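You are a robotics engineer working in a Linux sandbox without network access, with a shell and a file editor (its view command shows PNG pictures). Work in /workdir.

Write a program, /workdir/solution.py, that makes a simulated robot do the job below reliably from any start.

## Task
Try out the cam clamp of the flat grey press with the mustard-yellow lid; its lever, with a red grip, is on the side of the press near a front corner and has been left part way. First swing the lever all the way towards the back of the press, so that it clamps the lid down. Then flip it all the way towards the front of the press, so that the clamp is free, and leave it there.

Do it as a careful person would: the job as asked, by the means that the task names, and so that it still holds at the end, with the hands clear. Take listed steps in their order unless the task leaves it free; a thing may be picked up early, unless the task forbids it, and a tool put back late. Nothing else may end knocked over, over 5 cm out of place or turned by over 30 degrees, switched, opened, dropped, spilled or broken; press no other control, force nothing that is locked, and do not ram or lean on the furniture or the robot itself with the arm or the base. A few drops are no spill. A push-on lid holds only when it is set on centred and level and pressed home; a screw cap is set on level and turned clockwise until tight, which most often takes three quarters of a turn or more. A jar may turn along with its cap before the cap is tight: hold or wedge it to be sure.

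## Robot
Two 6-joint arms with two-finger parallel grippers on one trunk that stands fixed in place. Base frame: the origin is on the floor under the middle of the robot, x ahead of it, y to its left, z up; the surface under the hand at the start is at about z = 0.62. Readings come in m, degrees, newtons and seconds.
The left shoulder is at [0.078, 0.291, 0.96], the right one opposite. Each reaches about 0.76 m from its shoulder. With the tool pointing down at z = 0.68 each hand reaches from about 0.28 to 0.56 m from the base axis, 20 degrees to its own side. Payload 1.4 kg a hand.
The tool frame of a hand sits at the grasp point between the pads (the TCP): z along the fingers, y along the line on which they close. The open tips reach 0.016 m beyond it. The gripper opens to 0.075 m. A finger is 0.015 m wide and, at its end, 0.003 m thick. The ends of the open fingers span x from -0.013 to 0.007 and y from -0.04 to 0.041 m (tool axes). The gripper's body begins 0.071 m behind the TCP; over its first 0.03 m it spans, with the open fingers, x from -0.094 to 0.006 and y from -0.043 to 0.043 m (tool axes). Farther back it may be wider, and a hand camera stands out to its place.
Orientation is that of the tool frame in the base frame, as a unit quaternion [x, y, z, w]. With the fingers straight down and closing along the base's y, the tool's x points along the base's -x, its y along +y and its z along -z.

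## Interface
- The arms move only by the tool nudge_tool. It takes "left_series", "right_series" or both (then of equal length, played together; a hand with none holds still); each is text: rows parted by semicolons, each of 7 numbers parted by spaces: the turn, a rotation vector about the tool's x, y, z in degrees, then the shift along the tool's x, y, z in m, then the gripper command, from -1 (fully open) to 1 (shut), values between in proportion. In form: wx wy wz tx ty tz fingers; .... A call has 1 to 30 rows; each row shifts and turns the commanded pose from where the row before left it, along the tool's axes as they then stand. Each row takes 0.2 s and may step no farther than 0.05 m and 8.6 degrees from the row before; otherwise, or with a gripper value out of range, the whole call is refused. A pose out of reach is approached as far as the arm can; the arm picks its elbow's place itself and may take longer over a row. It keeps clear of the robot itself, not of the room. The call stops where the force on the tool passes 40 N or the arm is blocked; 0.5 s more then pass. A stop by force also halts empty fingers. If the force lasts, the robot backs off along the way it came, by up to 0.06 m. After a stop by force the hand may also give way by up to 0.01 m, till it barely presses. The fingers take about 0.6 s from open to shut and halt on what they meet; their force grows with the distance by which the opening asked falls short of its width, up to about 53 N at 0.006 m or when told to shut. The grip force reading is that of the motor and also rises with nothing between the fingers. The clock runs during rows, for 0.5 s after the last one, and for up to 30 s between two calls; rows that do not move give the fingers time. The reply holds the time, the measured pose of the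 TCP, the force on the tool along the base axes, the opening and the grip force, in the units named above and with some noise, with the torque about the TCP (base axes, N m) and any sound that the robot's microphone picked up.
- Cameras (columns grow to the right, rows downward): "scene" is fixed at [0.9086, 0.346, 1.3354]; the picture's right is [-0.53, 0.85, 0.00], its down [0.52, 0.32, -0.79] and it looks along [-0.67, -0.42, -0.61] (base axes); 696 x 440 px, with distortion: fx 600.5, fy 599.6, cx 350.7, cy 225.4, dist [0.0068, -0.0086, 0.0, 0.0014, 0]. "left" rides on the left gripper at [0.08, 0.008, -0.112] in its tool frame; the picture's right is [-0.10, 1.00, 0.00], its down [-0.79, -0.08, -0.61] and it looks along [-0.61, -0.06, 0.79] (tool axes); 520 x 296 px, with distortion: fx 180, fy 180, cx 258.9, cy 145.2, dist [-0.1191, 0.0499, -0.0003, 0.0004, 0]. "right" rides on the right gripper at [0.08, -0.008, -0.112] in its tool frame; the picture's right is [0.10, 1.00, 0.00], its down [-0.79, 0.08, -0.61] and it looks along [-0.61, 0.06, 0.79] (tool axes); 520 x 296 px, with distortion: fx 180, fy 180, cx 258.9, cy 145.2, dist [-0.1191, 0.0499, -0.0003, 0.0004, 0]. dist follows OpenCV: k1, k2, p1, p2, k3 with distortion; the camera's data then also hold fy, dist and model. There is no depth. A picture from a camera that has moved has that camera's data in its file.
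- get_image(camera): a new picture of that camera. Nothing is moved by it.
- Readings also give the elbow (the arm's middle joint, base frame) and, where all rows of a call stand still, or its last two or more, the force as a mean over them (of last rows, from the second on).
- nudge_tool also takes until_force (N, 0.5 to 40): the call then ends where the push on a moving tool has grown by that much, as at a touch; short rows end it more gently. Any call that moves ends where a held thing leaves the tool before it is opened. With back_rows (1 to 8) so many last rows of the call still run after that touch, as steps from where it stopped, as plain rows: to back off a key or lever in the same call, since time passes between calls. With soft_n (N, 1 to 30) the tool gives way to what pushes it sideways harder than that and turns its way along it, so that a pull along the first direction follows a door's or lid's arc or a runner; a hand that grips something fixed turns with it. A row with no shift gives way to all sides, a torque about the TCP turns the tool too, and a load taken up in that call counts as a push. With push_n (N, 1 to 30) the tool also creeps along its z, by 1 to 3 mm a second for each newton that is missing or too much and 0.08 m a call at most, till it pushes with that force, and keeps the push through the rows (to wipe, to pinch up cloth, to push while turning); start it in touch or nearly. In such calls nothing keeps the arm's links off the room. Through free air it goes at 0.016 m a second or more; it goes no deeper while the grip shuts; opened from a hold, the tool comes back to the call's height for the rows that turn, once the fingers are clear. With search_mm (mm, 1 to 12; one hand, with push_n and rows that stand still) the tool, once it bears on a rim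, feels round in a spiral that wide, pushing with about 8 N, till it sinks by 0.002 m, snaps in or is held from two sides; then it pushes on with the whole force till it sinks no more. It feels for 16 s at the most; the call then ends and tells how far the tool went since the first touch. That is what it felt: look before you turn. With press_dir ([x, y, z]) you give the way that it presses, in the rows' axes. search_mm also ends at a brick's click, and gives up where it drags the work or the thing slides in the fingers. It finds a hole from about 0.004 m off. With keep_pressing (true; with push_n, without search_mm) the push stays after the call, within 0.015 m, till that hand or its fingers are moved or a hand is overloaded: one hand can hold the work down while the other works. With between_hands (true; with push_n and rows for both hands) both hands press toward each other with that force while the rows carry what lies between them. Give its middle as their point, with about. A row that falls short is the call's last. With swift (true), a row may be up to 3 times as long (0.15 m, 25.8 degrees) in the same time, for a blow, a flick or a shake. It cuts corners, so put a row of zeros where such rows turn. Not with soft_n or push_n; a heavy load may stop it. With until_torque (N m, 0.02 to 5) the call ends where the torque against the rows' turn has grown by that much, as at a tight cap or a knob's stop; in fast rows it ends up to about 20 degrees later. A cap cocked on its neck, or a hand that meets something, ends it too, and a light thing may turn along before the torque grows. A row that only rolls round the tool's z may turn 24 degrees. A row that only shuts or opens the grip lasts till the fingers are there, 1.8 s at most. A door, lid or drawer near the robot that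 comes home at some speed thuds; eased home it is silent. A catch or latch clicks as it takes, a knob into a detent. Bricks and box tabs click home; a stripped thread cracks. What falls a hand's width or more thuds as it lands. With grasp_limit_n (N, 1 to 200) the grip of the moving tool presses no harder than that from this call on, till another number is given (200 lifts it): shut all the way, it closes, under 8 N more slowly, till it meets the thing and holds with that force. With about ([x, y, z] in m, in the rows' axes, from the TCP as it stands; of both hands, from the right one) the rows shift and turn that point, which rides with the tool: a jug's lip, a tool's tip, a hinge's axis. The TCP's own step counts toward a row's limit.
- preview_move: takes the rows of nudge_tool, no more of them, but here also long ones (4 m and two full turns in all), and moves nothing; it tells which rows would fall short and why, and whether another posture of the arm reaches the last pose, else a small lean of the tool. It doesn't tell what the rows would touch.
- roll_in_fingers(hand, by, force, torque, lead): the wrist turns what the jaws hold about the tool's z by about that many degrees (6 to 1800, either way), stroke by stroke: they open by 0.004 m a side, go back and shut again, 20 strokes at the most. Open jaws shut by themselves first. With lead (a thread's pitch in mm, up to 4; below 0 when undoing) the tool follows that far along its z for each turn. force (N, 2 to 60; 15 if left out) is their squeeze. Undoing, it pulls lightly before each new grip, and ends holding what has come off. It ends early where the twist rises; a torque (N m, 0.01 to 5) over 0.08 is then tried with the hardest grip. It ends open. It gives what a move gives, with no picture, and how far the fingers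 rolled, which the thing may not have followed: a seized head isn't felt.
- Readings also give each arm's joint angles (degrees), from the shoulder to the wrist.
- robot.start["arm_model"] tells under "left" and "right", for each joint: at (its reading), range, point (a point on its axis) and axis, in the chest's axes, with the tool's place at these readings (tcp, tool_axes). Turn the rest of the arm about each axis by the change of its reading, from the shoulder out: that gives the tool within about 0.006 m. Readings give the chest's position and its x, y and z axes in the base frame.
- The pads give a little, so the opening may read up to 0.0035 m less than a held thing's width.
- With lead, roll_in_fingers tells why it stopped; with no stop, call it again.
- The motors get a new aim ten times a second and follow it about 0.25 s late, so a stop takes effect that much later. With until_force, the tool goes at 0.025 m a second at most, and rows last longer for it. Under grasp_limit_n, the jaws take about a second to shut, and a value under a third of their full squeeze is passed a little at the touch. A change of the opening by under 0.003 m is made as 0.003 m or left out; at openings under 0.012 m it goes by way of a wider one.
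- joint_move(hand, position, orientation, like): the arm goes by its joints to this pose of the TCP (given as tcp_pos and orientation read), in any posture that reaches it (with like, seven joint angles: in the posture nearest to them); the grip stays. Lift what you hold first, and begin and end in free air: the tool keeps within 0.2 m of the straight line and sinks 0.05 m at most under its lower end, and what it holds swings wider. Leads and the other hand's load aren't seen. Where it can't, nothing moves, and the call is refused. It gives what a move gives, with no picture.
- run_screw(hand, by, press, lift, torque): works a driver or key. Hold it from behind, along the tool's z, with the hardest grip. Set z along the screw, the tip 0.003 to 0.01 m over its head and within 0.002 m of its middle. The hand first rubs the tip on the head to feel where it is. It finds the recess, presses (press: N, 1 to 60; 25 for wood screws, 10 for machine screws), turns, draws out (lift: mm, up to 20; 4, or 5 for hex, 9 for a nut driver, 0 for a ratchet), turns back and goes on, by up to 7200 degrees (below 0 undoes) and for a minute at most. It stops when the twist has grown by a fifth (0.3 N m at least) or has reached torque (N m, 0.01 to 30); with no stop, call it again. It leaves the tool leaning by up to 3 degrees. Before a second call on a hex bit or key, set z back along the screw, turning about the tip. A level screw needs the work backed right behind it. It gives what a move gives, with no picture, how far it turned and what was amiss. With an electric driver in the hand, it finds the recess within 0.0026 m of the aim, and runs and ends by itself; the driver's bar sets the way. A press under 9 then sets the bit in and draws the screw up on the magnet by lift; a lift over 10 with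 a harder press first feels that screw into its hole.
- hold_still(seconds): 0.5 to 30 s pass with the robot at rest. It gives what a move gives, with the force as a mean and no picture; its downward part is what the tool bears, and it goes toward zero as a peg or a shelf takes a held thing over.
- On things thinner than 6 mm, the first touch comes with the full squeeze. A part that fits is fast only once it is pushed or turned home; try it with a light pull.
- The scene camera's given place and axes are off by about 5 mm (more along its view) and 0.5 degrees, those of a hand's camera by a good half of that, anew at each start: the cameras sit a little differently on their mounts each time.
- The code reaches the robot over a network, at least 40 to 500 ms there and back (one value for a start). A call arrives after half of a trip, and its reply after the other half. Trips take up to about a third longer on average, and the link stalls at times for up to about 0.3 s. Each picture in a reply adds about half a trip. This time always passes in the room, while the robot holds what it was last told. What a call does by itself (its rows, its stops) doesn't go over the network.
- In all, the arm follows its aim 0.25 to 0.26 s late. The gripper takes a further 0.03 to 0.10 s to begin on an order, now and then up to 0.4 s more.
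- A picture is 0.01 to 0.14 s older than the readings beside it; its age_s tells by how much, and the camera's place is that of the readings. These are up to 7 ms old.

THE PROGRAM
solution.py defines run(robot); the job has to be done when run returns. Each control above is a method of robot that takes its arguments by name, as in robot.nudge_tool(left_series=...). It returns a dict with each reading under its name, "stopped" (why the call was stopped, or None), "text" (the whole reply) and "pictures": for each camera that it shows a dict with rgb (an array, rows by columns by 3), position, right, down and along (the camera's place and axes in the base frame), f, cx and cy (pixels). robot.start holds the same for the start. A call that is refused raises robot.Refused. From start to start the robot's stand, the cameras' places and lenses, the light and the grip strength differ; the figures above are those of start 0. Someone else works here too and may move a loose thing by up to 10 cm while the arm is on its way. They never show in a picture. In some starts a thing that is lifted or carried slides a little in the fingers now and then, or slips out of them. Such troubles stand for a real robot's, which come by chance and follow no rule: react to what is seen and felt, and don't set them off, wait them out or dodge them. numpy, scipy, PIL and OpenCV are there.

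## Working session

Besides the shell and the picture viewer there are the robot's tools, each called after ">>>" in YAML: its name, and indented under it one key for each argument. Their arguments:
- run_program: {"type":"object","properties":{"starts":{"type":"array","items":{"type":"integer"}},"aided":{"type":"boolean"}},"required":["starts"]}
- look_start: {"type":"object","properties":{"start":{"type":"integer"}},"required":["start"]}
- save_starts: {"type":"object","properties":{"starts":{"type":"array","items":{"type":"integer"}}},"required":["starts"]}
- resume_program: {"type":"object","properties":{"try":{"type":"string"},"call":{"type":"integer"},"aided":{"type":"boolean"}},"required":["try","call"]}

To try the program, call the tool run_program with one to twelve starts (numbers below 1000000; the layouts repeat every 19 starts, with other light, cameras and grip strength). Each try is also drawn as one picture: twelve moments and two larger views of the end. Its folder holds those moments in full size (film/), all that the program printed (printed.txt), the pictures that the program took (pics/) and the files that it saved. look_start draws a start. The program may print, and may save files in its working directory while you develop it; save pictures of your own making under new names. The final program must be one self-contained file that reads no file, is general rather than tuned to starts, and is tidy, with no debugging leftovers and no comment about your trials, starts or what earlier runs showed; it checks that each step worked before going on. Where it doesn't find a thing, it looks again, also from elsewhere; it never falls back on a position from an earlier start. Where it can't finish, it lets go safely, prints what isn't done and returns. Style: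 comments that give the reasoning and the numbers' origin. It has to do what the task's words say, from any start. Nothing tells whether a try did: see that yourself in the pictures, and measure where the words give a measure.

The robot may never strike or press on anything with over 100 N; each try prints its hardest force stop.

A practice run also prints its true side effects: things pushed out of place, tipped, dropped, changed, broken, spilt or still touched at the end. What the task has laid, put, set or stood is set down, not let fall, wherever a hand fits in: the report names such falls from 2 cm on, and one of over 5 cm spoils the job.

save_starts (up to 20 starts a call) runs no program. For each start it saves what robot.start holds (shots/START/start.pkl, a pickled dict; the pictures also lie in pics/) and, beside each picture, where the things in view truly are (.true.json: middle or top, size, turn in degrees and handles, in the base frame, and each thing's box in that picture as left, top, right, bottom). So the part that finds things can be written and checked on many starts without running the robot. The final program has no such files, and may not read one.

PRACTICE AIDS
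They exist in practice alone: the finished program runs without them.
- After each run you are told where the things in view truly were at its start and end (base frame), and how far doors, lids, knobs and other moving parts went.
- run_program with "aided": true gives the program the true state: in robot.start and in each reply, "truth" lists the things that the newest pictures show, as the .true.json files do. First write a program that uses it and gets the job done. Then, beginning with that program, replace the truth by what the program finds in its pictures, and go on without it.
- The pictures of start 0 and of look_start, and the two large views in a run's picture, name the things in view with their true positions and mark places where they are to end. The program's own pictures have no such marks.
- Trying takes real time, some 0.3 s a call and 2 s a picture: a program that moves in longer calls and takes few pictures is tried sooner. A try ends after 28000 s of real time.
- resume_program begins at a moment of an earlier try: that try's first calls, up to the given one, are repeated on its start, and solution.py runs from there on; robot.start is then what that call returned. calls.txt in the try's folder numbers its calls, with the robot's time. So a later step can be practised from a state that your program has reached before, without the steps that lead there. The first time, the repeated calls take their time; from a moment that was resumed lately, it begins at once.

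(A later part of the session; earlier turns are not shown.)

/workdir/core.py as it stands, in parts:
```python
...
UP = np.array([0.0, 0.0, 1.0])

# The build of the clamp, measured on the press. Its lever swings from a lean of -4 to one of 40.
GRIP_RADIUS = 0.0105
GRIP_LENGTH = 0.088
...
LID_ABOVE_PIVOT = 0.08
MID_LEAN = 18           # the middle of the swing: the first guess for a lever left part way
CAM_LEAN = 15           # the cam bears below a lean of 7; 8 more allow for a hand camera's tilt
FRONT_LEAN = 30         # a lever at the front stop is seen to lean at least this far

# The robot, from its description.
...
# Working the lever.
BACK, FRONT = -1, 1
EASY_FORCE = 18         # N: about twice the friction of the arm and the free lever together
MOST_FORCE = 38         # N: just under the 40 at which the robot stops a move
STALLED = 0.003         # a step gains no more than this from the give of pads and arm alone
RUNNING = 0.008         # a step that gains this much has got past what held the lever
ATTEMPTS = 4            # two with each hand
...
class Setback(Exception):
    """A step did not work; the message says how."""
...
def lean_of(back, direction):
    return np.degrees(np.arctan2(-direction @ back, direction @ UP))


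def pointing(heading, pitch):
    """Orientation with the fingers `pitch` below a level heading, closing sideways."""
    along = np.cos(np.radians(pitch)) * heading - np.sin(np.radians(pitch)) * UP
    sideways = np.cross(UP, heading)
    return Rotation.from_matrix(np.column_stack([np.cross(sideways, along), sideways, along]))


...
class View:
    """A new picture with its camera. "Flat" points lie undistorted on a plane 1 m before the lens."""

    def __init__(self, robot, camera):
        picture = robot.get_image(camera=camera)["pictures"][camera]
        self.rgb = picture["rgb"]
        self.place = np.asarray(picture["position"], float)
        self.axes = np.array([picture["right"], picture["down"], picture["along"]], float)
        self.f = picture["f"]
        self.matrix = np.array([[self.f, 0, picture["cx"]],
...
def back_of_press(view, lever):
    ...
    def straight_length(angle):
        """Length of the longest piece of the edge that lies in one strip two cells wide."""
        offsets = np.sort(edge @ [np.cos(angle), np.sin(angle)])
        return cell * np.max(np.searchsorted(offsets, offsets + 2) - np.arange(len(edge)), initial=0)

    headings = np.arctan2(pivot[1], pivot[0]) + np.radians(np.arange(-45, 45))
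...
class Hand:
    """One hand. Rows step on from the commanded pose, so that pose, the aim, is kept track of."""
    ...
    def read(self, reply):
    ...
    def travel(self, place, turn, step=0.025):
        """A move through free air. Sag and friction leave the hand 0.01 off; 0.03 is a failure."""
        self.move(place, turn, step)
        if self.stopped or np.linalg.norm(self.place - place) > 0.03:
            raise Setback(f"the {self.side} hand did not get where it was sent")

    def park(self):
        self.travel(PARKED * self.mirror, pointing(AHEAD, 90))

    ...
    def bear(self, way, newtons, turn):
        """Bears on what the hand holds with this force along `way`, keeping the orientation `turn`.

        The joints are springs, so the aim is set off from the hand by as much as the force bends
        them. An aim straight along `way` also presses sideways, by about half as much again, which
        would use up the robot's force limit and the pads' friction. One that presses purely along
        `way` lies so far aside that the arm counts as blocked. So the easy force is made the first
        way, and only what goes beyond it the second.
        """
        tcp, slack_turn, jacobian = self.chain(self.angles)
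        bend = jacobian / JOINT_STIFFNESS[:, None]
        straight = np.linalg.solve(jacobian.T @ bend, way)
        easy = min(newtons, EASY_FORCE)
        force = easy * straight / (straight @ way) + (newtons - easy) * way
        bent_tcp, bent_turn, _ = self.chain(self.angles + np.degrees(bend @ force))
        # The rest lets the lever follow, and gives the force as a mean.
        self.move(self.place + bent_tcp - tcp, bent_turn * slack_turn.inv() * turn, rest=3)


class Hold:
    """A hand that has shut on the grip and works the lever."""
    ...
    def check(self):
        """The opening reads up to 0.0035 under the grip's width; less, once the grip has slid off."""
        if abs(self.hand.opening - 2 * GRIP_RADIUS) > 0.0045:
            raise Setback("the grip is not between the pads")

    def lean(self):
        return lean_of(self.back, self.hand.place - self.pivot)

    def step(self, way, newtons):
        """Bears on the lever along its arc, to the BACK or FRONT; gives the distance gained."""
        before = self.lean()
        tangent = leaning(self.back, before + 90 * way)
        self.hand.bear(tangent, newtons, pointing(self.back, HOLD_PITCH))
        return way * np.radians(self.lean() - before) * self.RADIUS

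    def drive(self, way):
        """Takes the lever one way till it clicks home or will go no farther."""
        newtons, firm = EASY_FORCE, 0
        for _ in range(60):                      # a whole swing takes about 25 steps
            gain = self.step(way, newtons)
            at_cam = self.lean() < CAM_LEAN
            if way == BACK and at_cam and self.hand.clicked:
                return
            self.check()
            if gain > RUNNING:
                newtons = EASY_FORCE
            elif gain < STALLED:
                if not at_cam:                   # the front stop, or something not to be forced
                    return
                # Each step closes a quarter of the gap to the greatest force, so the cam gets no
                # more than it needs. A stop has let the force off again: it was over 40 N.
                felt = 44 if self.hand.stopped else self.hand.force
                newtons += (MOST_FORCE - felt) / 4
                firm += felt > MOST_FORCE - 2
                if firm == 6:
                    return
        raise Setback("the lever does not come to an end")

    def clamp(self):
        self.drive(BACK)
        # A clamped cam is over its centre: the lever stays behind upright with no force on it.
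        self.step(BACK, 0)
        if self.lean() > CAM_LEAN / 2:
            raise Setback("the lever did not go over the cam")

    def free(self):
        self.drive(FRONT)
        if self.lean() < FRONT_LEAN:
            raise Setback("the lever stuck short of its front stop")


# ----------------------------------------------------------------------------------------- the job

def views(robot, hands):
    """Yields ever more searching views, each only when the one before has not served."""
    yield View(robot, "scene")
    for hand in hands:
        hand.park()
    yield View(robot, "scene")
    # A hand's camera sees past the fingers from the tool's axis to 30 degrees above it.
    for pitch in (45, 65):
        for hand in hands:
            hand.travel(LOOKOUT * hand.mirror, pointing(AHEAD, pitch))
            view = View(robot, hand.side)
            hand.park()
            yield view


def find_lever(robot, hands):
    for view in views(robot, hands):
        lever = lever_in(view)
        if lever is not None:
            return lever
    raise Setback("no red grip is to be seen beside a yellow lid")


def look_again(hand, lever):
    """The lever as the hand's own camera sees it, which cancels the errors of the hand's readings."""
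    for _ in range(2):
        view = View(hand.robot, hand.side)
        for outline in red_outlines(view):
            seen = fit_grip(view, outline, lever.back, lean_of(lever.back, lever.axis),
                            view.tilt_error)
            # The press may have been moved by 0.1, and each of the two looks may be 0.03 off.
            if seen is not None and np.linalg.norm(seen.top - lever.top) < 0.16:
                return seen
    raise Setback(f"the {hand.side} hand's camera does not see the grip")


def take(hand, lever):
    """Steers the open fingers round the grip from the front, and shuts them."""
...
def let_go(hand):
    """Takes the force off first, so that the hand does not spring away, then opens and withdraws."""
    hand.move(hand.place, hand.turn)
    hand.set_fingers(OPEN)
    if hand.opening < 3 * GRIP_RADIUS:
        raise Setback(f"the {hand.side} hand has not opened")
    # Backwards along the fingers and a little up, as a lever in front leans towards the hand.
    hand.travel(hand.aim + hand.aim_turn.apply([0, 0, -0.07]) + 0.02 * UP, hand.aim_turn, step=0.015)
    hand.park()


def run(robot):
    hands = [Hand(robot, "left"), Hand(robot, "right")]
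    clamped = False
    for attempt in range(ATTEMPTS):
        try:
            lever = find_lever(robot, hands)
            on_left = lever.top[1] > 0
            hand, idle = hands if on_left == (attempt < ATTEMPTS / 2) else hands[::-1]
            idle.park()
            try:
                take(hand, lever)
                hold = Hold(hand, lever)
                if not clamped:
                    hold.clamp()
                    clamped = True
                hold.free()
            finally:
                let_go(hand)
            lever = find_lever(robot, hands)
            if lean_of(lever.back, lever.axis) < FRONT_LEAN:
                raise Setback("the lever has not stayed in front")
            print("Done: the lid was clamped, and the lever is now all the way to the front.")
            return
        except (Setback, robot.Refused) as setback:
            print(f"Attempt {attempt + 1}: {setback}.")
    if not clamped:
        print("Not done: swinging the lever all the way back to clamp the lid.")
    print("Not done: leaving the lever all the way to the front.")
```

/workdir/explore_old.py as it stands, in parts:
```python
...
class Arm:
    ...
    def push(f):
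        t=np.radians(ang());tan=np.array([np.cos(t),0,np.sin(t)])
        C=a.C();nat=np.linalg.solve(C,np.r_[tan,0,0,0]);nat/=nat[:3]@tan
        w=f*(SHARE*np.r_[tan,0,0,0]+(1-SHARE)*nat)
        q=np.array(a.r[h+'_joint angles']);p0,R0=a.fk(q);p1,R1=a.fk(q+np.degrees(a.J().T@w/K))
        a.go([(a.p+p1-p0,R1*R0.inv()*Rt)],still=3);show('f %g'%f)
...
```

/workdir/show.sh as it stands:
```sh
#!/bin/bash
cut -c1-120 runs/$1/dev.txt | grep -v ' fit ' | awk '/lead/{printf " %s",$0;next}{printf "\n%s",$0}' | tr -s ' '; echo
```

```bash
cd /workdir && cp core.py core_v012.py && python3 - <<'EOF'
s=open('core.py').read()
def rep(a,b):
    global s
    assert s.count(a)==1,a
    s=s.replace(a,b)
rep('''# The build of the clamp, measured on the press. Its lever swings from a lean of -4 to one of 40.
''','''# The build of the clamp, measured on the press.
''')
rep('''MID_LEAN = 18           # the middle of the swing: the first guess for a lever left part way
CAM_LEAN = 15           # the cam bears below a lean of 7; 8 more allow for a hand camera's tilt
FRONT_LEAN = 30         # a lever at the front stop is seen to lean at least this far
''','''BACK, FRONT = -1, 1
END_LEAN = {BACK: -4, FRONT: 40}
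MID_LEAN = 18           # the middle of the swing: the first guess for a lever left part way
LEAN_ERROR = 9          # up to 6 from the tilt of a hand's camera, and 3 from the fit
''')
rep('''BACK, FRONT = -1, 1
EASY_FORCE = 18         # N: about twice the friction of the arm and the free lever together
''','''EASY_FORCE = 18         # N: about twice the friction of the arm and the free lever together
EASY_LEAD = 0.025       # the aim runs no farther ahead, so that the lever meets its stop gently
STOP_FORCE = 13         # N: clearly more than that friction, so the lever is bearing on something
''')
rep('''def pointing(heading, pitch):''','''def near_end(way, lean):
    return way * (END_LEAN[way] - lean) < LEAN_ERROR


def pointing(heading, pitch):''')
rep('''        The joints are springs, so the aim is set off from the hand by as much as the force bends
        them. An aim straight along `way` also presses sideways, by about half as much again, which
        would use up the robot's force limit and the pads' friction. One that presses purely along
        `way` lies so far aside that the arm counts as blocked. So the easy force is made the first
        way, and only what goes beyond it the second.
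''','''        The joints are springs, so the aim is set off from the hand by as much as the force bends
        them. An aim that leads straight along `way` also presses sideways, about half as hard,
        which would use up the robot's force limit and the pads' friction. One that presses purely
        along `way` lies so far aside that the arm counts as blocked if the lever is free. So the
        easy force comes from a straight lead, and only what goes beyond it is a pure push.
''')
rep('''        straight = np.linalg.solve(jacobian.T @ bend, way)
        easy = min(newtons, EASY_FORCE)
        force = easy * straight / (straight @ way) + (newtons - easy) * way
''','''        per_metre = np.linalg.solve(jacobian.T @ bend, way)
        easy = min(newtons, EASY_FORCE)
        force = min(easy / (per_metre @ way), EASY_LEAD) * per_metre + (newtons - easy) * way
''')
a=s.index('    def drive(self, way):');b=s.index('# ----------------------------------------------------------------------------------------- the job')
s=s[:a]+'''    def drive(self, way):
        """Takes the lever to one end of its swing, and tells whether it got there.

        At the back the cam clicks home. In front the lever stands still under a force.
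        """
        hand, newtons, hardest_steps = self.hand, EASY_FORCE, 0
        for _ in range(60):                      # a whole swing takes under 30 steps
            gain = self.step(way, newtons)
            # A stop comes at over 40 N, and has let the force off again by the time it is read.
            felt = 44 if hand.stopped else hand.force
            ended = hand.clicked if way == BACK else gain < STALLED and felt > STOP_FORCE
            if ended and near_end(way, self.lean()):
                return True
            self.check()
            if gain > RUNNING:
                newtons = EASY_FORCE
            elif gain < STALLED:
                # Closing a quarter of the gap each time gives the cam little more than it needs.
                newtons += (MOST_FORCE - felt) / 4
                hardest_steps += felt > MOST_FORCE - 2
                if hardest_steps == 6:           # more would only work the grip out of the pads
                    break
        return False

    def clamp(self):
        """Swings the lever back. Tells whether the cam is home and holds with the force taken off."""
        home = self.drive(BACK)
        self.step(BACK, 0)
        return home and near_end(BACK, self.lean())

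    def free(self):
        if not self.drive(FRONT):
            raise Setback("the lever stuck short of its front stop")
        self.check()


'''+s[b:]
rep('''    # A hand's camera sees past the fingers from the tool's axis to 30 degrees above it.
    for pitch in (45, 65):
''','''    # A hand's camera sees past the fingers from the tool's axis to 30 degrees above it. The first
    # pitch takes in a press at the middle of the reach, the others a nearer and a farther one.
    for pitch in (55, 70, 40):
''')
a=s.index('def run(robot):')
s=s[:a]+'''def run(robot):
    hands = [Hand(robot, "left"), Hand(robot, "right")]
    clamped = freed = False
    for attempt in range(ATTEMPTS):
        try:
            lever = find_lever(robot, hands)
            # The nearer hand has the first half of the attempts.
            on_left = lever.top[1] > 0
            hand, idle = hands if on_left == (attempt < ATTEMPTS / 2) else hands[::-1]
            idle.park()
            try:
                freed = False
                take(hand, lever)
                hold = Hold(hand, lever)
                clamped = clamped or hold.clamp()
                # Even a cam that would not go home is not left jammed against the lid.
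                hold.free()
            finally:
                let_go(hand)
            lever = find_lever(robot, hands)
            freed = near_end(FRONT, lean_of(lever.back, lever.axis))
            if not freed:
                raise Setback("the lever has not stayed in front")
            if not clamped:
                raise Setback("the cam did not click home")
            print("Done: the lid was clamped, and the lever is now all the way to the front.")
            return
        except (Setback, robot.Refused) as setback:
            print(f"Attempt {attempt + 1}: {setback}.")
    if not clamped:
        print("Not done: swinging the lever all the way back to clamp the lid.")
    if not freed:
        print("Not done: leaving the lever all the way to the front.")
'''
open('core.py','w').write(s)
EOF
awk 'length>100{print FILENAME": "FNR": "length}' core.py; cat core.py devtail.py > solution.py; python3 -c "import solution"; grep -n "CAM_LEAN\|FRONT_LEAN" *.py | grep -v v012; python3 - <<'EOF'
import json,glob
for s in range(19):
    f=glob.glob('/workdir/shots/%d/pics/*scene.true.json'%s)
    if not f: f=glob.glob('/workdir/shots/%d/**/*.true.json'%s,recursive=True)
    t=json.load(open(f[0]))
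    t=t if isinstance(t,list) else t.get('things',t)
    print(s,[ (x['name'],x.get('now'),x.get('handle',x.get('handles'))) for x in t if 'lever' in x['name']])
EOF
```

```text
core.py: 93: 102
core.py: 232: 101
core.py: 352: 102
core.py: 391: 102
core.py: 429: 102
core.py: 466: 101
core.py: 472: 101
0 [('platen clamp lever', 17.2, [[0.565, 0.033, 0.832]]), ('sprung shoe of the clamp lever', -0.0, None)]
1 [('platen clamp lever', 17.2, [[0.565, -0.017, 0.832]]), ('sprung shoe of the clamp lever', -0.0, None)]
2 [('platen clamp lever', 17.2, [[0.565, -0.067, 0.832]]), ('sprung shoe of the clamp lever', -0.0, None)]
3 [('platen clamp lever', 17.2, [[0.565, 0.033, 0.832]]), ('sprung shoe of the clamp lever', -0.0, None)]
4 [('platen clamp lever', 17.2, [[0.565, -0.017, 0.832]]), ('sprung shoe of the clamp lever', -0.0, None)]
5 [('platen clamp lever', 17.2, [[0.565, -0.067, 0.832]]), ('sprung shoe of the clamp lever', -0.0, None)]
6 [('platen clamp lever', 17.2, [[0.565, 0.033, 0.832]]), ('sprung shoe of the clamp lever', -0.0, None)]
7 [('platen clamp lever', 17.2, [[0.565, -0.017, 0.832]]), ('sprung shoe of the clamp lever', -0.0, None)]
8 [('platen clamp lever', 17.2, [[0.565, -0.067, 0.832]]), ('sprung shoe of the clamp lever', -0.0, None)]
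9 [('platen clamp lever', 17.2, [[0.565, 0.033, 0.832]]), ('sprung shoe of the clamp lever', -0.0, None)]
10 [('platen clamp lever', 17.2, [[0.565, -0.017, 0.832]]), ('sprung shoe of the clamp lever', -0.0, None)]
11 [('platen clamp lever', 17.2, [[0.565, -0.067, 0.832]]), ('sprung shoe of the clamp lever', -0.0, None)]
12 [('platen clamp lever', 17.2, [[0.565, -0.017, 0.832]]), ('sprung shoe of the clamp lever', -0.0, None)]
13 [('platen clamp lever', 17.2, [[0.565, -0.067, 0.832]]), ('sprung shoe of the clamp lever', -0.0, None)]
14 [('platen clamp lever', 17.2, [[0.565, -0.017, 0.832]]), ('sprung shoe of the clamp lever', -0.0, None)]
15 [('platen clamp lever', 17.2, [[0.565, -0.067, 0.832]]), ('sprung shoe of the clamp lever', -0.0, None)]
16 [('platen clamp lever', 17.2, [[0.565, -0.017, 0.832]]), ('sprung shoe of the clamp lever', -0.0, None)]
17 [('platen clamp lever', 17.2, [[0.565, -0.067, 0.832]]), ('sprung shoe of the clamp lever', -0.0, None)]
18 [('platen clamp lever', 17.2, [[0.565, -0.067, 0.832]]), ('sprung shoe of the clamp lever', -0.0, None)]
```

```bash
cd /workdir && python3 - <<'EOF'
s=open('core.py').read()
def rep(a,b):
    global s
    assert s.count(a)==1,a
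    s=s.replace(a,b)
rep('"""A new picture with its camera. "Flat" points lie undistorted on a plane 1 m before the lens."""','"""A new picture with its camera. "Flat" points lie undistorted on a plane 1 m before it."""')
rep('''        return cell * np.max(np.searchsorted(offsets, offsets + 2) - np.arange(len(edge)), initial=0)
''','''        counts = np.searchsorted(offsets, offsets + 2) - np.arange(len(edge))
        return cell * np.max(counts, initial=0)
''')
rep('"""The opening reads up to 0.0035 under the grip\'s width; less, once the grip has slid off."""','"""The opening reads up to 0.0035 under the grip\'s width, unless the grip has slid off."""')
rep('"""Swings the lever back. Tells whether the cam is home and holds with the force taken off."""','"""Swings the lever back. Tells whether the cam is home and holds with no force on it."""')
rep('"""The lever as the hand\'s own camera sees it, which cancels the errors of the hand\'s readings."""','"""The lever as the hand\'s own camera sees it, which cancels the errors of its readings."""')
rep('"""Takes the force off first, so that the hand does not spring away, then opens and withdraws."""','"""Takes the force off, so that the hand does not spring away, then opens and withdraws."""')
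rep('''    hand.travel(hand.aim + hand.aim_turn.apply([0, 0, -0.07]) + 0.02 * UP, hand.aim_turn, step=0.015)
''','''    away = hand.aim_turn.apply([0, 0, -0.07]) + 0.02 * UP
    hand.travel(hand.aim + away, hand.aim_turn, step=0.015)
''')
open('core.py','w').write(s)
EOF
awk 'length>100{print FILENAME": "FNR": "length}' core.py; cat core.py devtail.py > solution.py; python3 -c "import solution"
```

```text
(no output)
```

>>> run_program:
  starts: [100,101,102,103,104,105]

```text
start 100: the program ran to its end; ended at 97 s after 62 calls; force stops 0; side effects: none; picture: runs/013_start100/film.png
truly, at the start (base frame, m): platen clamp lever middle [0.584, -0.068, 0.772], turned to 17.2 degrees (shut -4.0, open 40.0); sprung shoe of the clamp lever middle [0.594, -0.083, 0.738], slid to -0.0 (shut 0.0, open 0.004); dry mounting press power switch middle [0.554, -0.135, 0.656], turned to -7.0 degrees (shut -7.0, open 7.0); blue paint swatch middle [0.443, 0.36, 0.852], turned -90.0 degrees; heated platen middle [0.696, -0.305, 0.717], turned to -0.0 degrees (shut 0.0, open 65.0)
truly, at the end (base frame, m): platen clamp lever middle [0.541, -0.068, 0.749], turned to 40.0 degrees (shut -4.0, open 40.0); blue paint swatch middle [0.443, 0.36, 0.852], turned -90.0 degrees; light box dimmer dial middle [0.516, 0.42, 0.895], turned to 0.0 degrees (shut 0.0, open 120.0); drawing pencil middle [0.448, 0.56, 0.854], turned -85.0 degrees
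truly, parts that move: platen clamp lever turns from -4 (shut) to 40 (open) degrees: 17.2 at the start, -4 to 40 on the way, 40 at the end; sprung shoe of the clamp lever slides from 0 (shut) to 4 (open) mm: -0 at the start, -0 to 2.3 on the way, -0 at the end; dry mounting press power switch turns from -7 (shut) to 7 (open) degrees: -7 at the start, -7 to -7 on the way, -7 at the end; heated platen turns from 0 (shut) to 65 (open) degrees: -0 at the start, -0 to -0 on the way, -0 at the end; light box dimmer dial turns from 0 (shut) to 120 (open) degrees: 0 at the start, 0 to 0 on the way, 0 at the end; desk fan vanes turns from 0 (shut) to 180 (open) degrees: 0 at the start, 0 to 0 on the way, 0 at the end; desk fan speed dial turns from 0 (shut) to 120 (open) degrees: 0 at the start, 0 to 0 on the way, 0 at the end; top plan chest drawer slides from 0 (shut) to 613 (open) mm: 0 at the start, 0 to 0 on the way, 0 at the end
Done: the lid was clamped, and the lever is now all the way to the front.

start 101: the program ran to its end; ended at 88 s after 54 calls; force stops 0; side effects: none; picture: runs/013_start101/film.png
truly, at the start (base frame, m): platen clamp lever middle [0.584, 0.032, 0.772], turned to 17.2 degrees (shut -4.0, open 40.0); sprung shoe of the clamp lever middle [0.594, 0.017, 0.738], slid to -0.0 (shut 0.0, open 0.004); blue paint swatch middle [0.443, 0.46, 0.852], turned -90.0 degrees; dry mounting press power switch middle [0.554, -0.035, 0.656], turned to -7.0 degrees (shut -7.0, open 7.0); light box dimmer dial middle [0.516, 0.52, 0.895], turned to 0.0 degrees (shut 0.0, open 120.0)
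truly, at the end (base frame, m): platen clamp lever middle [0.541, 0.032, 0.749], turned to 40.0 degrees (shut -4.0, open 40.0); blue paint swatch middle [0.443, 0.46, 0.852], turned -90.0 degrees; light box dimmer dial middle [0.516, 0.52, 0.895], turned to 0.0 degrees (shut 0.0, open 120.0); drawing pencil middle [0.448, 0.66, 0.854], turned -85.0 degrees
truly, parts that move: platen clamp lever turns from -4 (shut) to 40 (open) degrees: 17.2 at the start, -4 to 40 on the way, 40 at the end; sprung shoe of the clamp lever slides from 0 (shut) to 4 (open) mm: -0 at the start, -0 to 2.4 on the way, -0 at the end; dry mounting press power switch turns from -7 (shut) to 7 (open) degrees: -7 at the start, -7 to -7 on the way, -7 at the end; light box dimmer dial turns from 0 (shut) to 120 (open) degrees: 0 at the start, 0 to 0 on the way, 0 at the end; heated platen turns from 0 (shut) to 65 (open) degrees: -0 at the start, -0 to -0 on the way, -0 at the end; desk fan vanes turns from 0 (shut) to 180 (open) degrees: 0 at the start, 0 to 0 on the way, 0 at the end; desk fan speed dial turns from 0 (shut) to 120 (open) degrees: 0 at the start, 0 to 0 on the way, 0 at the end; top plan chest drawer slides from 0 (shut) to 613 (open) mm: 0 at the start, 0 to 0 on the way, 0 at the end
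Done: the lid was clamped, and the lever is now all the way to the front.

start 102: the program ran to its end; ended at 71 s after 46 calls; force stops 0; side effects: none; picture: runs/013_start102/film.png
truly, at the start (base frame, m): platen clamp lever middle [0.584, -0.018, 0.772], turned to 17.2 degrees (shut -4.0, open 40.0); blue paint swatch middle [0.443, 0.41, 0.852], turned -90.0 degrees; sprung shoe of the clamp lever middle [0.594, -0.033, 0.738], slid to -0.0 (shut 0.0, open 0.004); dry mounting press power switch middle [0.554, -0.085, 0.656], turned to -7.0 degrees (shut -7.0, open 7.0); light box dimmer dial middle [0.516, 0.47, 0.895], turned to 0.0 degrees (shut 0.0, open 120.0)
truly, at the end (base frame, m): platen clamp lever middle [0.541, -0.018, 0.749], turned to 40.0 degrees (shut -4.0, open 40.0); blue paint swatch middle [0.443, 0.41, 0.852], turned -90.0 degrees; light box dimmer dial middle [0.516, 0.47, 0.895], turned to 0.0 degrees (shut 0.0, open 120.0); drawing pencil middle [0.448, 0.61, 0.854], turned -85.0 degrees
truly, parts that move: platen clamp lever turns from -4 (shut) to 40 (open) degrees: 17.2 at the start, -4 to 40 on the way, 40 at the end; sprung shoe of the clamp lever slides from 0 (shut) to 4 (open) mm: -0 at the start, -0 to 2.4 on the way, -0 at the end; dry mounting press power switch turns from -7 (shut) to 7 (open) degrees: -7 at the start, -7 to -7 on the way, -7 at the end; light box dimmer dial turns from 0 (shut) to 120 (open) degrees: 0 at the start, 0 to 0 on the way, 0 at the end; heated platen turns from 0 (shut) to 65 (open) degrees: -0 at the start, -0 to -0 on the way, -0 at the end; desk fan vanes turns from 0 (shut) to 180 (open) degrees: 0 at the start, 0 to 0 on the way, 0 at the end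; desk fan speed dial turns from 0 (shut) to 120 (open) degrees: 0 at the start, 0 to 0 on the way, 0 at the end; top plan chest drawer slides from 0 (shut) to 613 (open) mm: 0 at the start, 0 to 0 on the way, 0 at the end
Done: the lid was clamped, and the lever is now all the way to the front.

start 103: the program ran to its end; ended at 83 s after 50 calls; force stops 0; side effects: none; picture: runs/013_start103/film.png
truly, at the start (base frame, m): platen clamp lever middle [0.584, -0.068, 0.772], turned to 17.2 degrees (shut -4.0, open 40.0); blue paint swatch middle [0.443, 0.36, 0.852], turned -90.0 degrees; light box dimmer dial middle [0.516, 0.42, 0.895], turned to 0.0 degrees (shut 0.0, open 120.0); sprung shoe of the clamp lever middle [0.594, -0.083, 0.738], slid to -0.0 (shut 0.0, open 0.004); dry mounting press power switch middle [0.554, -0.135, 0.656], turned to -7.0 degrees (shut -7.0, open 7.0)
truly, at the end (base frame, m): platen clamp lever middle [0.541, -0.068, 0.749], turned to 40.0 degrees (shut -4.0, open 40.0); blue paint swatch middle [0.443, 0.36, 0.852], turned -90.0 degrees; light box dimmer dial middle [0.516, 0.42, 0.895], turned to 0.0 degrees (shut 0.0, open 120.0); drawing pencil middle [0.448, 0.56, 0.854], turned -85.0 degrees
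truly, parts that move: platen clamp lever turns from -4 (shut) to 40 (open) degrees: 17.2 at the start, -4 to 40 on the way, 40 at the end; light box dimmer dial turns from 0 (shut) to 120 (open) degrees: 0 at the start, 0 to 0 on the way, 0 at the end; sprung shoe of the clamp lever slides from 0 (shut) to 4 (open) mm: -0 at the start, -0 to 2.4 on the way, -0 at the end; dry mounting press power switch turns from -7 (shut) to 7 (open) degrees: -7 at the start, -7 to -7 on the way, -7 at the end; heated platen turns from 0 (shut) to 65 (open) degrees: -0 at the start, -0 to -0 on the way, -0 at the end; desk fan vanes turns from 0 (shut) to 180 (open) degrees: 0 at the start, 0 to 0 on the way, 0 at the end; desk fan speed dial turns from 0 (shut) to 120 (open) degrees: 0 at the start, 0 to 0 on the way, 0 at the end; top plan chest drawer slides from 0 (shut) to 613 (open) mm: 0 at the start, 0 to 0 on the way, 0 at the end
Done: the lid was clamped, and the lever is now all the way to the front.

start 104: the program ran to its end; ended at 85 s after 61 calls; force stops 0; side effects: none; picture: runs/013_start104/film.png
truly, at the start (base frame, m): platen clamp lever middle [0.584, 0.032, 0.772], turned to 17.2 degrees (shut -4.0, open 40.0); blue paint swatch middle [0.443, 0.46, 0.852], turned -90.0 degrees; sprung shoe of the clamp lever middle [0.594, 0.017, 0.738], slid to -0.0 (shut 0.0, open 0.004); light box dimmer dial middle [0.516, 0.52, 0.895], turned to 0.0 degrees (shut 0.0, open 120.0); dry mounting press power switch middle [0.554, -0.035, 0.656], turned to -7.0 degrees (shut -7.0, open 7.0)
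truly, at the end (base frame, m): platen clamp lever middle [0.541, 0.032, 0.749], turned to 40.0 degrees (shut -4.0, open 40.0); blue paint swatch middle [0.443, 0.46, 0.852], turned -90.0 degrees; light box dimmer dial middle [0.516, 0.52, 0.895], turned to 0.0 degrees (shut 0.0, open 120.0); drawing pencil middle [0.448, 0.66, 0.854], turned -85.0 degrees
truly, parts that move: platen clamp lever turns from -4 (shut) to 40 (open) degrees: 17.2 at the start, -4 to 40 on the way, 40 at the end; sprung shoe of the clamp lever slides from 0 (shut) to 4 (open) mm: -0 at the start, -0 to 2.4 on the way, -0 at the end; light box dimmer dial turns from 0 (shut) to 120 (open) degrees: 0 at the start, 0 to 0 on the way, 0 at the end; dry mounting press power switch turns from -7 (shut) to 7 (open) degrees: -7 at the start, -7 to -7 on the way, -7 at the end; heated platen turns from 0 (shut) to 65 (open) degrees: -0 at the start, -0 to -0 on the way, -0 at the end; desk fan vanes turns from 0 (shut) to 180 (open) degrees: 0 at the start, 0 to 0 on the way, 0 at the end; desk fan speed dial turns from 0 (shut) to 120 (open) degrees: 0 at the start, 0 to 0 on the way, 0 at the end; top plan chest drawer slides from 0 (shut) to 613 (open) mm: 0 at the start, 0 to 0 on the way, 0 at the end
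Done: the lid was clamped, and the lever is now all the way to the front.

start 105: the program ran to its end; ended at 82 s after 51 calls; force stops 0; side effects: none; picture: runs/013_start105/film.png
truly, at the start (base frame, m): platen clamp lever middle [0.584, -0.018, 0.772], turned to 17.2 degrees (shut -4.0, open 40.0); blue paint swatch middle [0.443, 0.41, 0.852], turned -90.0 degrees; sprung shoe of the clamp lever middle [0.594, -0.033, 0.738], slid to -0.0 (shut 0.0, open 0.004); light box dimmer dial middle [0.516, 0.47, 0.895], turned to 0.0 degrees (shut 0.0, open 120.0); dry mounting press power switch middle [0.554, -0.085, 0.656], turned to -7.0 degrees (shut -7.0, open 7.0)
truly, at the end (base frame, m): platen clamp lever middle [0.541, -0.018, 0.749], turned to 40.0 degrees (shut -4.0, open 40.0); blue paint swatch middle [0.443, 0.41, 0.852], turned -90.0 degrees; light box dimmer dial middle [0.516, 0.47, 0.895], turned to 0.0 degrees (shut 0.0, open 120.0); drawing pencil middle [0.448, 0.61, 0.854], turned -85.0 degrees
truly, parts that move: platen clamp lever turns from -4 (shut) to 40 (open) degrees: 17.2 at the start, -4 to 40 on the way, 40 at the end; sprung shoe of the clamp lever slides from 0 (shut) to 4 (open) mm: -0 at the start, -0 to 2.4 on the way, -0 at the end; light box dimmer dial turns from 0 (shut) to 120 (open) degrees: 0 at the start, 0 to 0 on the way, 0 at the end; dry mounting press power switch turns from -7 (shut) to 7 (open) degrees: -7 at the start, -7 to -7 on the way, -7 at the end; heated platen turns from 0 (shut) to 65 (open) degrees: -0 at the start, -0 to -0 on the way, -0 at the end; desk fan vanes turns from 0 (shut) to 180 (open) degrees: 0 at the start, 0 to 0 on the way, 0 at the end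; desk fan speed dial turns from 0 (shut) to 120 (open) degrees: 0 at the start, 0 to 0 on the way, 0 at the end; top plan chest drawer slides from 0 (shut) to 613 (open) mm: 0 at the start, 0 to 0 on the way, 0 at the end
Done: the lid was clamped, and the lever is now all the way to the front.
```

```bash
cd /workdir && python3 stats.py 013 && ./show.sh 013_start100 | tail -32 && ./show.sh 013_start101 | tail -22
```

```text
013_start100 r 59N w 21.1..20.5 clk 1 cmd -31..40 push 26 pull 30 front 13 lean -5.9..38.6 seen 16.5   36.1 stops []  t 97.3 OK
013_start101 l 60N w 19.6..19.0 clk 1 cmd -32..41 push 29 pull 33 front 15 lean -6.4..39.8 seen 16.9 40.9 stops []  t 87.0 OK
013_start102 r 51N w 20.3..20.0 clk 1 cmd -31..34 push 24 pull 27 front 14 lean -5.6..39.5 seen 17.0 40.7 stops []  t 70.2 OK
013_start103 r 58N w 20.0..19.7 clk 1 cmd -27..37 push 23 pull 29 front 14 lean -5.5..40.1 seen 17.1 40.5 stops []  t 82.8 OK
013_start104 l 59N w 21.3..20.3 clk 1 cmd -30..42 push 29 pull 31 front 17 lean -4.6..42.0 seen 18.1 41.5 stops []  t 84.6 OK
013_start105 r 55N w 21.1..20.1 clk 1 cmd -34..38 push 27 pull 32 front 14 lean -5.9..39.5 seen 17.5 40.1 stops []  t 81.5 OK
31 t 45.2 r [ 0.642 -0.063 0.857] F [11. 0. -5.] |F|11.9 w 0.0208 ang None lead 18 lean -4.8 gain 2.4
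32 t 47.0 r [ 0.641 -0.062 0.857] F [16. -1. -5.] |F|17.0 w 0.0208 ang None lead 25 lean -4.5 gain 0.9
33 t 48.7 r [ 0.64 -0.061 0.857] F [22. -0. -4.] |F|22.3 w 0.0208 ang None lead 30 lean -4.2 gain 1.1
34 t 50.2 r [ 0.639 -0.06 0.857] F [28. 1. -5.] |F|28.1 w 0.0208 ang None lead 34 lean -4.0 gain 0.8
35 t 51.8 r [ 0.638 -0.06 0.857] F [29. 0. -5.] |F|29.5 w 0.0208 ang None lead 36 lean -3.8 gain 0.8
36 t 53.4 r [ 0.637 -0.06 0.856] F [30. 1. -5.] |F|29.9 w 0.0208 ang None lead 38 lean -3.5 gain 0.9
37 t 55.0 r [ 0.628 -0.06 0.856] F [20. -1. -2.] |F|20.0 w 0.0208 ang None lead 40 lean -0.8 gain 9.8
38 t 57.2 r [ 0.626 -0.064 0.858] F [12. 4. -6.] |F|13.6 w 0.0208 ang None lead 18 lean -0.2 gain 2.0
39 t 59.0 r [ 0.617 -0.063 0.857] F [10. 2. -4.] |F|11.1 w 0.0208 ang None lead 24 lean 2.2 gain 8.6
40 t 60.5 r [ 0.611 -0.064 0.856] F [ 5. 2. -3.] |F| 6.1 w 0.0208 ang None lead 18 lean 4.0 gain 6.6
41 t 62.1 r [ 0.603 -0.064 0.856] F [ 6. 3. -4.] |F| 8.0 w 0.0208 ang None lead 18 lean 6.2 gain 7.6
42 t 63.7 r [ 0.595 -0.064 0.854] F [ 6. 2. -4.] |F| 7.9 w 0.0208 ang None lead 18 lean 8.4 gain 7.9
43 t 65.3 r [ 0.586 -0.064 0.853] F [ 6. 2. -4.] |F| 7.5 w 0.0205 ang None lead 18 lean 11.0 gain 9.1
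44 t 66.8 r [ 0.576 -0.064 0.85 ] F [ 6. 2. -3.] |F| 7.0 w 0.0205 ang None lead 18 lean 14.0 gain 10.9
45 t 68.4 r [ 0.564 -0.064 0.846] F [ 6. 2. -4.] |F| 7.4 w 0.0205 ang None lead 18 lean 17.3 gain 11.7
46 t 70.0 r [ 0.552 -0.064 0.842] F [ 5. 1. -4.] |F| 6.8 w 0.0208 ang None lead 18 lean 21.0 gain 13.0
47 t 71.6 r [ 0.537 -0.064 0.835] F [ 5. 1. -5.] |F| 6.8 w 0.0208 ang None lead 18 lean 25.6 gain 16.6
48 t 73.2 r [ 0.52 -0.064 0.825] F [ 4. 1. -3.] |F| 5.4 w 0.0205 ang None lead 18 lean 31.4 gain 20.4
49 t 75.0 r [ 0.503 -0.063 0.813] F [ 5. 2. -2.] |F| 5.5 w 0.0205 ang None lead 18 lean 37.0 gain 20.2
50 t 76.8 r [ 0.499 -0.063 0.81 ] F [12. 3. -1.] |F|12.5 w 0.0205 ang None lead 18 lean 38.5 gain 5.2
51 t 78.4 r [ 0.499 -0.062 0.81 ] F [13. 2. -0.] |F|13.2 w 0.0205 ang None lead 18 lean 38.6 gain 0.3
52 t 79.7 r [ 0.5 -0.064 0.81 ] F [2. 0. 0.] |F| 1.8 w 0.0205 ang None 
53 t 82.0 r [ 0.5 -0.063 0.81 ] F [ 1. -0. 0.] |F| 0.8 w 0.0749 ang None 
54 t 84.1 r [ 0.432 -0.062 0.84 ] F [ 2. 2. -3.] |F| 3.8 w 0.0749 ang None 
55 t 87.7 r [ 0.278 -0.299 0.999] F [-4. 1. -2.] |F| 4.5 w 0.0749 ang None 
FOUND None
57 t 89.3 l [0.28 0.3 1. ] F [ 1. -0. 0.] |F| 0.8 w 0.0749 ang None 
58 t 90.5 r [ 0.278 -0.299 0.999] F [-3. 1. -2.] |F| 3.8 w 0.0749 ang None 
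FOUND None
60 t 93.9 l [0.378 0.102 1.029] F [-2. 3. -2.] |F| 4.3 w 0.0749 ang None 
62 t 97.3 l [0.282 0.3 1.002] F [-0. -2. 0.] |F| 1.9 w 0.0749 ang None 
FOUND (array([ 0.49 , -0.061, 0.777]), 'lean 36.1', 'head -1.8')
33 t 50.7 l [0.653 0.027 0.858] F [32. -3. -5.] |F|32.6 w 0.0194 ang None lead 37 lean -4.1 gain 0.7
34 t 52.2 l [0.652 0.027 0.858] F [33. -3. -5.] |F|33.4 w 0.0194 ang None lead 38 lean -3.8 gain 1.0
35 t 53.8 l [0.651 0.027 0.858] F [32. -3. -5.] |F|32.3 w 0.0194 ang None lead 39 lean -3.4 gain 1.5
36 t 55.3 l [0.638 0.027 0.857] F [16. 2. -1.] |F|16.3 w 0.0194 ang None lead 41 lean 0.0 gain 12.1
37 t 57.5 l [0.633 0.031 0.859] F [ 9. -5. -5.] |F|11.3 w 0.0194 ang None lead 18 lean 1.6 gain 5.7
38 t 59.1 l [0.626 0.032 0.858] F [ 7. -4. -4.] |F| 9.3 w 0.0194 ang None lead 18 lean 3.5 gain 6.5
39 t 60.7 l [0.618 0.032 0.857] F [ 7. -4. -4.] |F| 9.1 w 0.0194 ang None lead 18 lean 5.8 gain 8.4
40 t 62.3 l [0.61 0.032 0.856] F [ 7. -3. -4.] |F| 8.8 w 0.0194 ang None lead 18 lean 8.1 gain 8.2
41 t 63.9 l [0.602 0.032 0.854] F [ 7. -2. -4.] |F| 8.3 w 0.0194 ang None lead 18 lean 10.4 gain 8.1
42 t 65.4 l [0.592 0.032 0.852] F [ 6. -2. -4.] |F| 7.5 w 0.0194 ang None lead 18 lean 13.1 gain 9.6
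43 t 67.0 l [0.583 0.032 0.849] F [ 6. -2. -4.] |F| 7.5 w 0.0192 ang None lead 18 lean 16.0 gain 10.3
44 t 68.5 l [0.572 0.032 0.846] F [ 6. -2. -4.] |F| 6.9 w 0.019 ang None lead 18 lean 19.3 gain 11.7
45 t 70.1 l [0.559 0.032 0.841] F [ 5. -2. -4.] |F| 7.0 w 0.019 ang None lead 18 lean 23.1 gain 13.6
46 t 71.9 l [0.541 0.031 0.832] F [ 6. -2. -5.] |F| 7.8 w 0.0194 ang None lead 18 lean 28.8 gain 20.2
47 t 73.7 l [0.523 0.031 0.82 ] F [ 4. -2. -3.] |F| 5.1 w 0.0192 ang None lead 18 lean 34.7 gain 21.0
48 t 75.4 l [0.509 0.031 0.81 ] F [ 8. -3. -2.] |F| 8.7 w 0.0194 ang None lead 18 lean 39.6 gain 17.7
49 t 77.0 l [0.508 0.03 0.81 ] F [14. -5. -2.] |F|14.9 w 0.019 ang None lead 18 lean 39.8 gain 0.5
50 t 78.4 l [0.51 0.03 0.81] F [ 3. -2. -2.] |F| 4.3 w 0.019 ang None 
51 t 81.0 l [0.51 0.031 0.81 ] F [ 0. 0. -0.] |F| 0.1 w 0.0746 ang None 
52 t 83.2 l [0.442 0.031 0.839] F [ 2. -1. -3.] |F| 3.5 w 0.0746 ang None 
53 t 87.0 l [0.277 0.301 1.001] F [-1. -2. -1.] |F| 2.2 w 0.0746 ang None 
FOUND (array([0.476, 0.033, 0.818]), 'lean 40.9', 'head -1.6')
```

View /workdir/runs/013_start100/film.png

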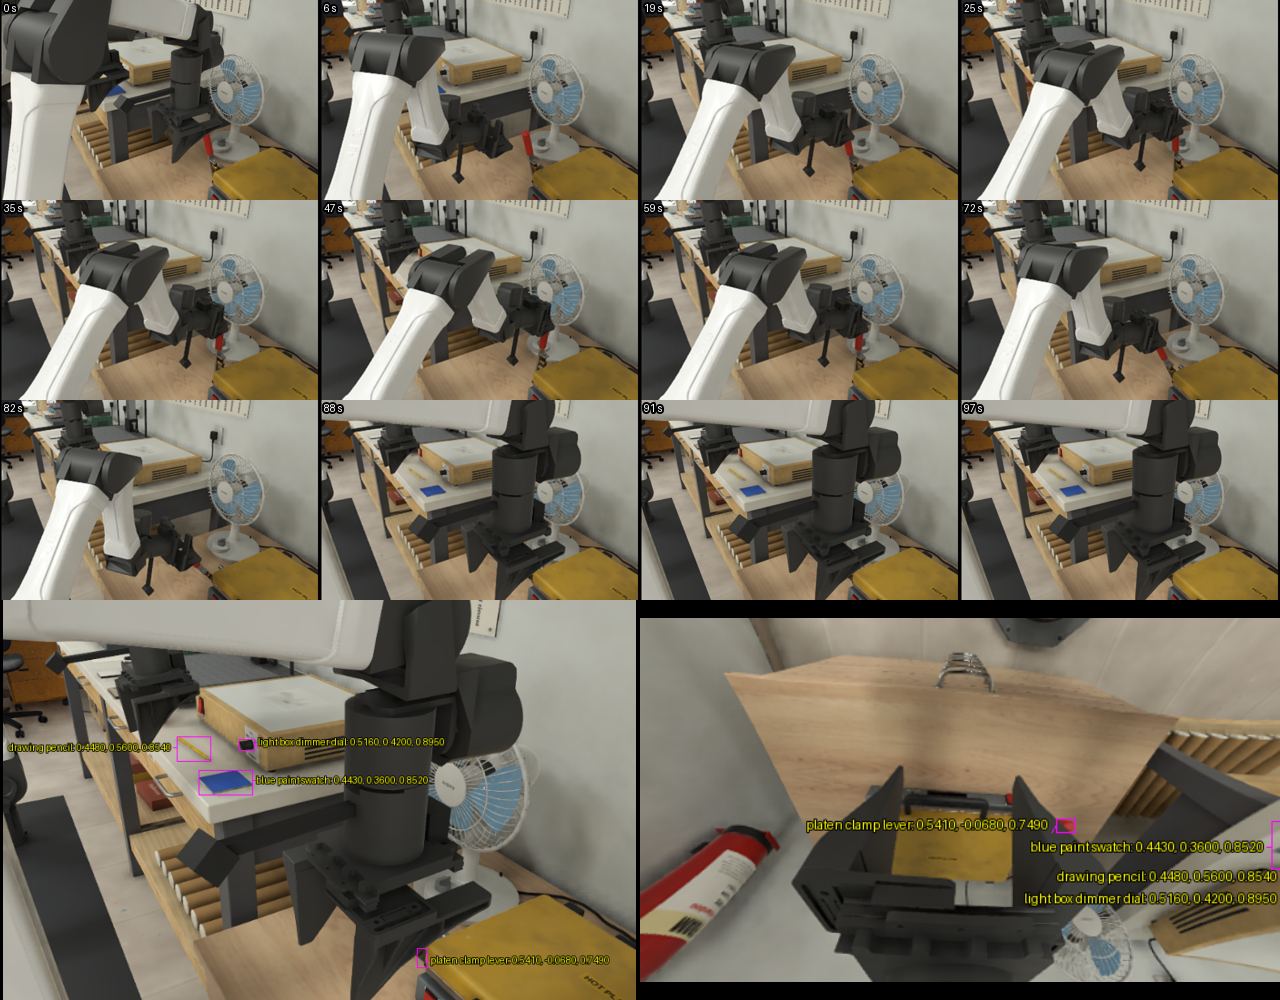

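```bash
cd /workdir && cat > fault_blind.py <<'EOF'

# ---- fault: blind scene camera ----
_V=View
class View(_V):
    def __init__(s,robot,camera):
        _V.__init__(s,robot,camera)
        if camera=='scene': s.rgb=s.rgb*0+90
EOF
cat core.py devtail.py fault_blind.py > solution.py; python3 -c "import solution"
```

```text
(no output)
```

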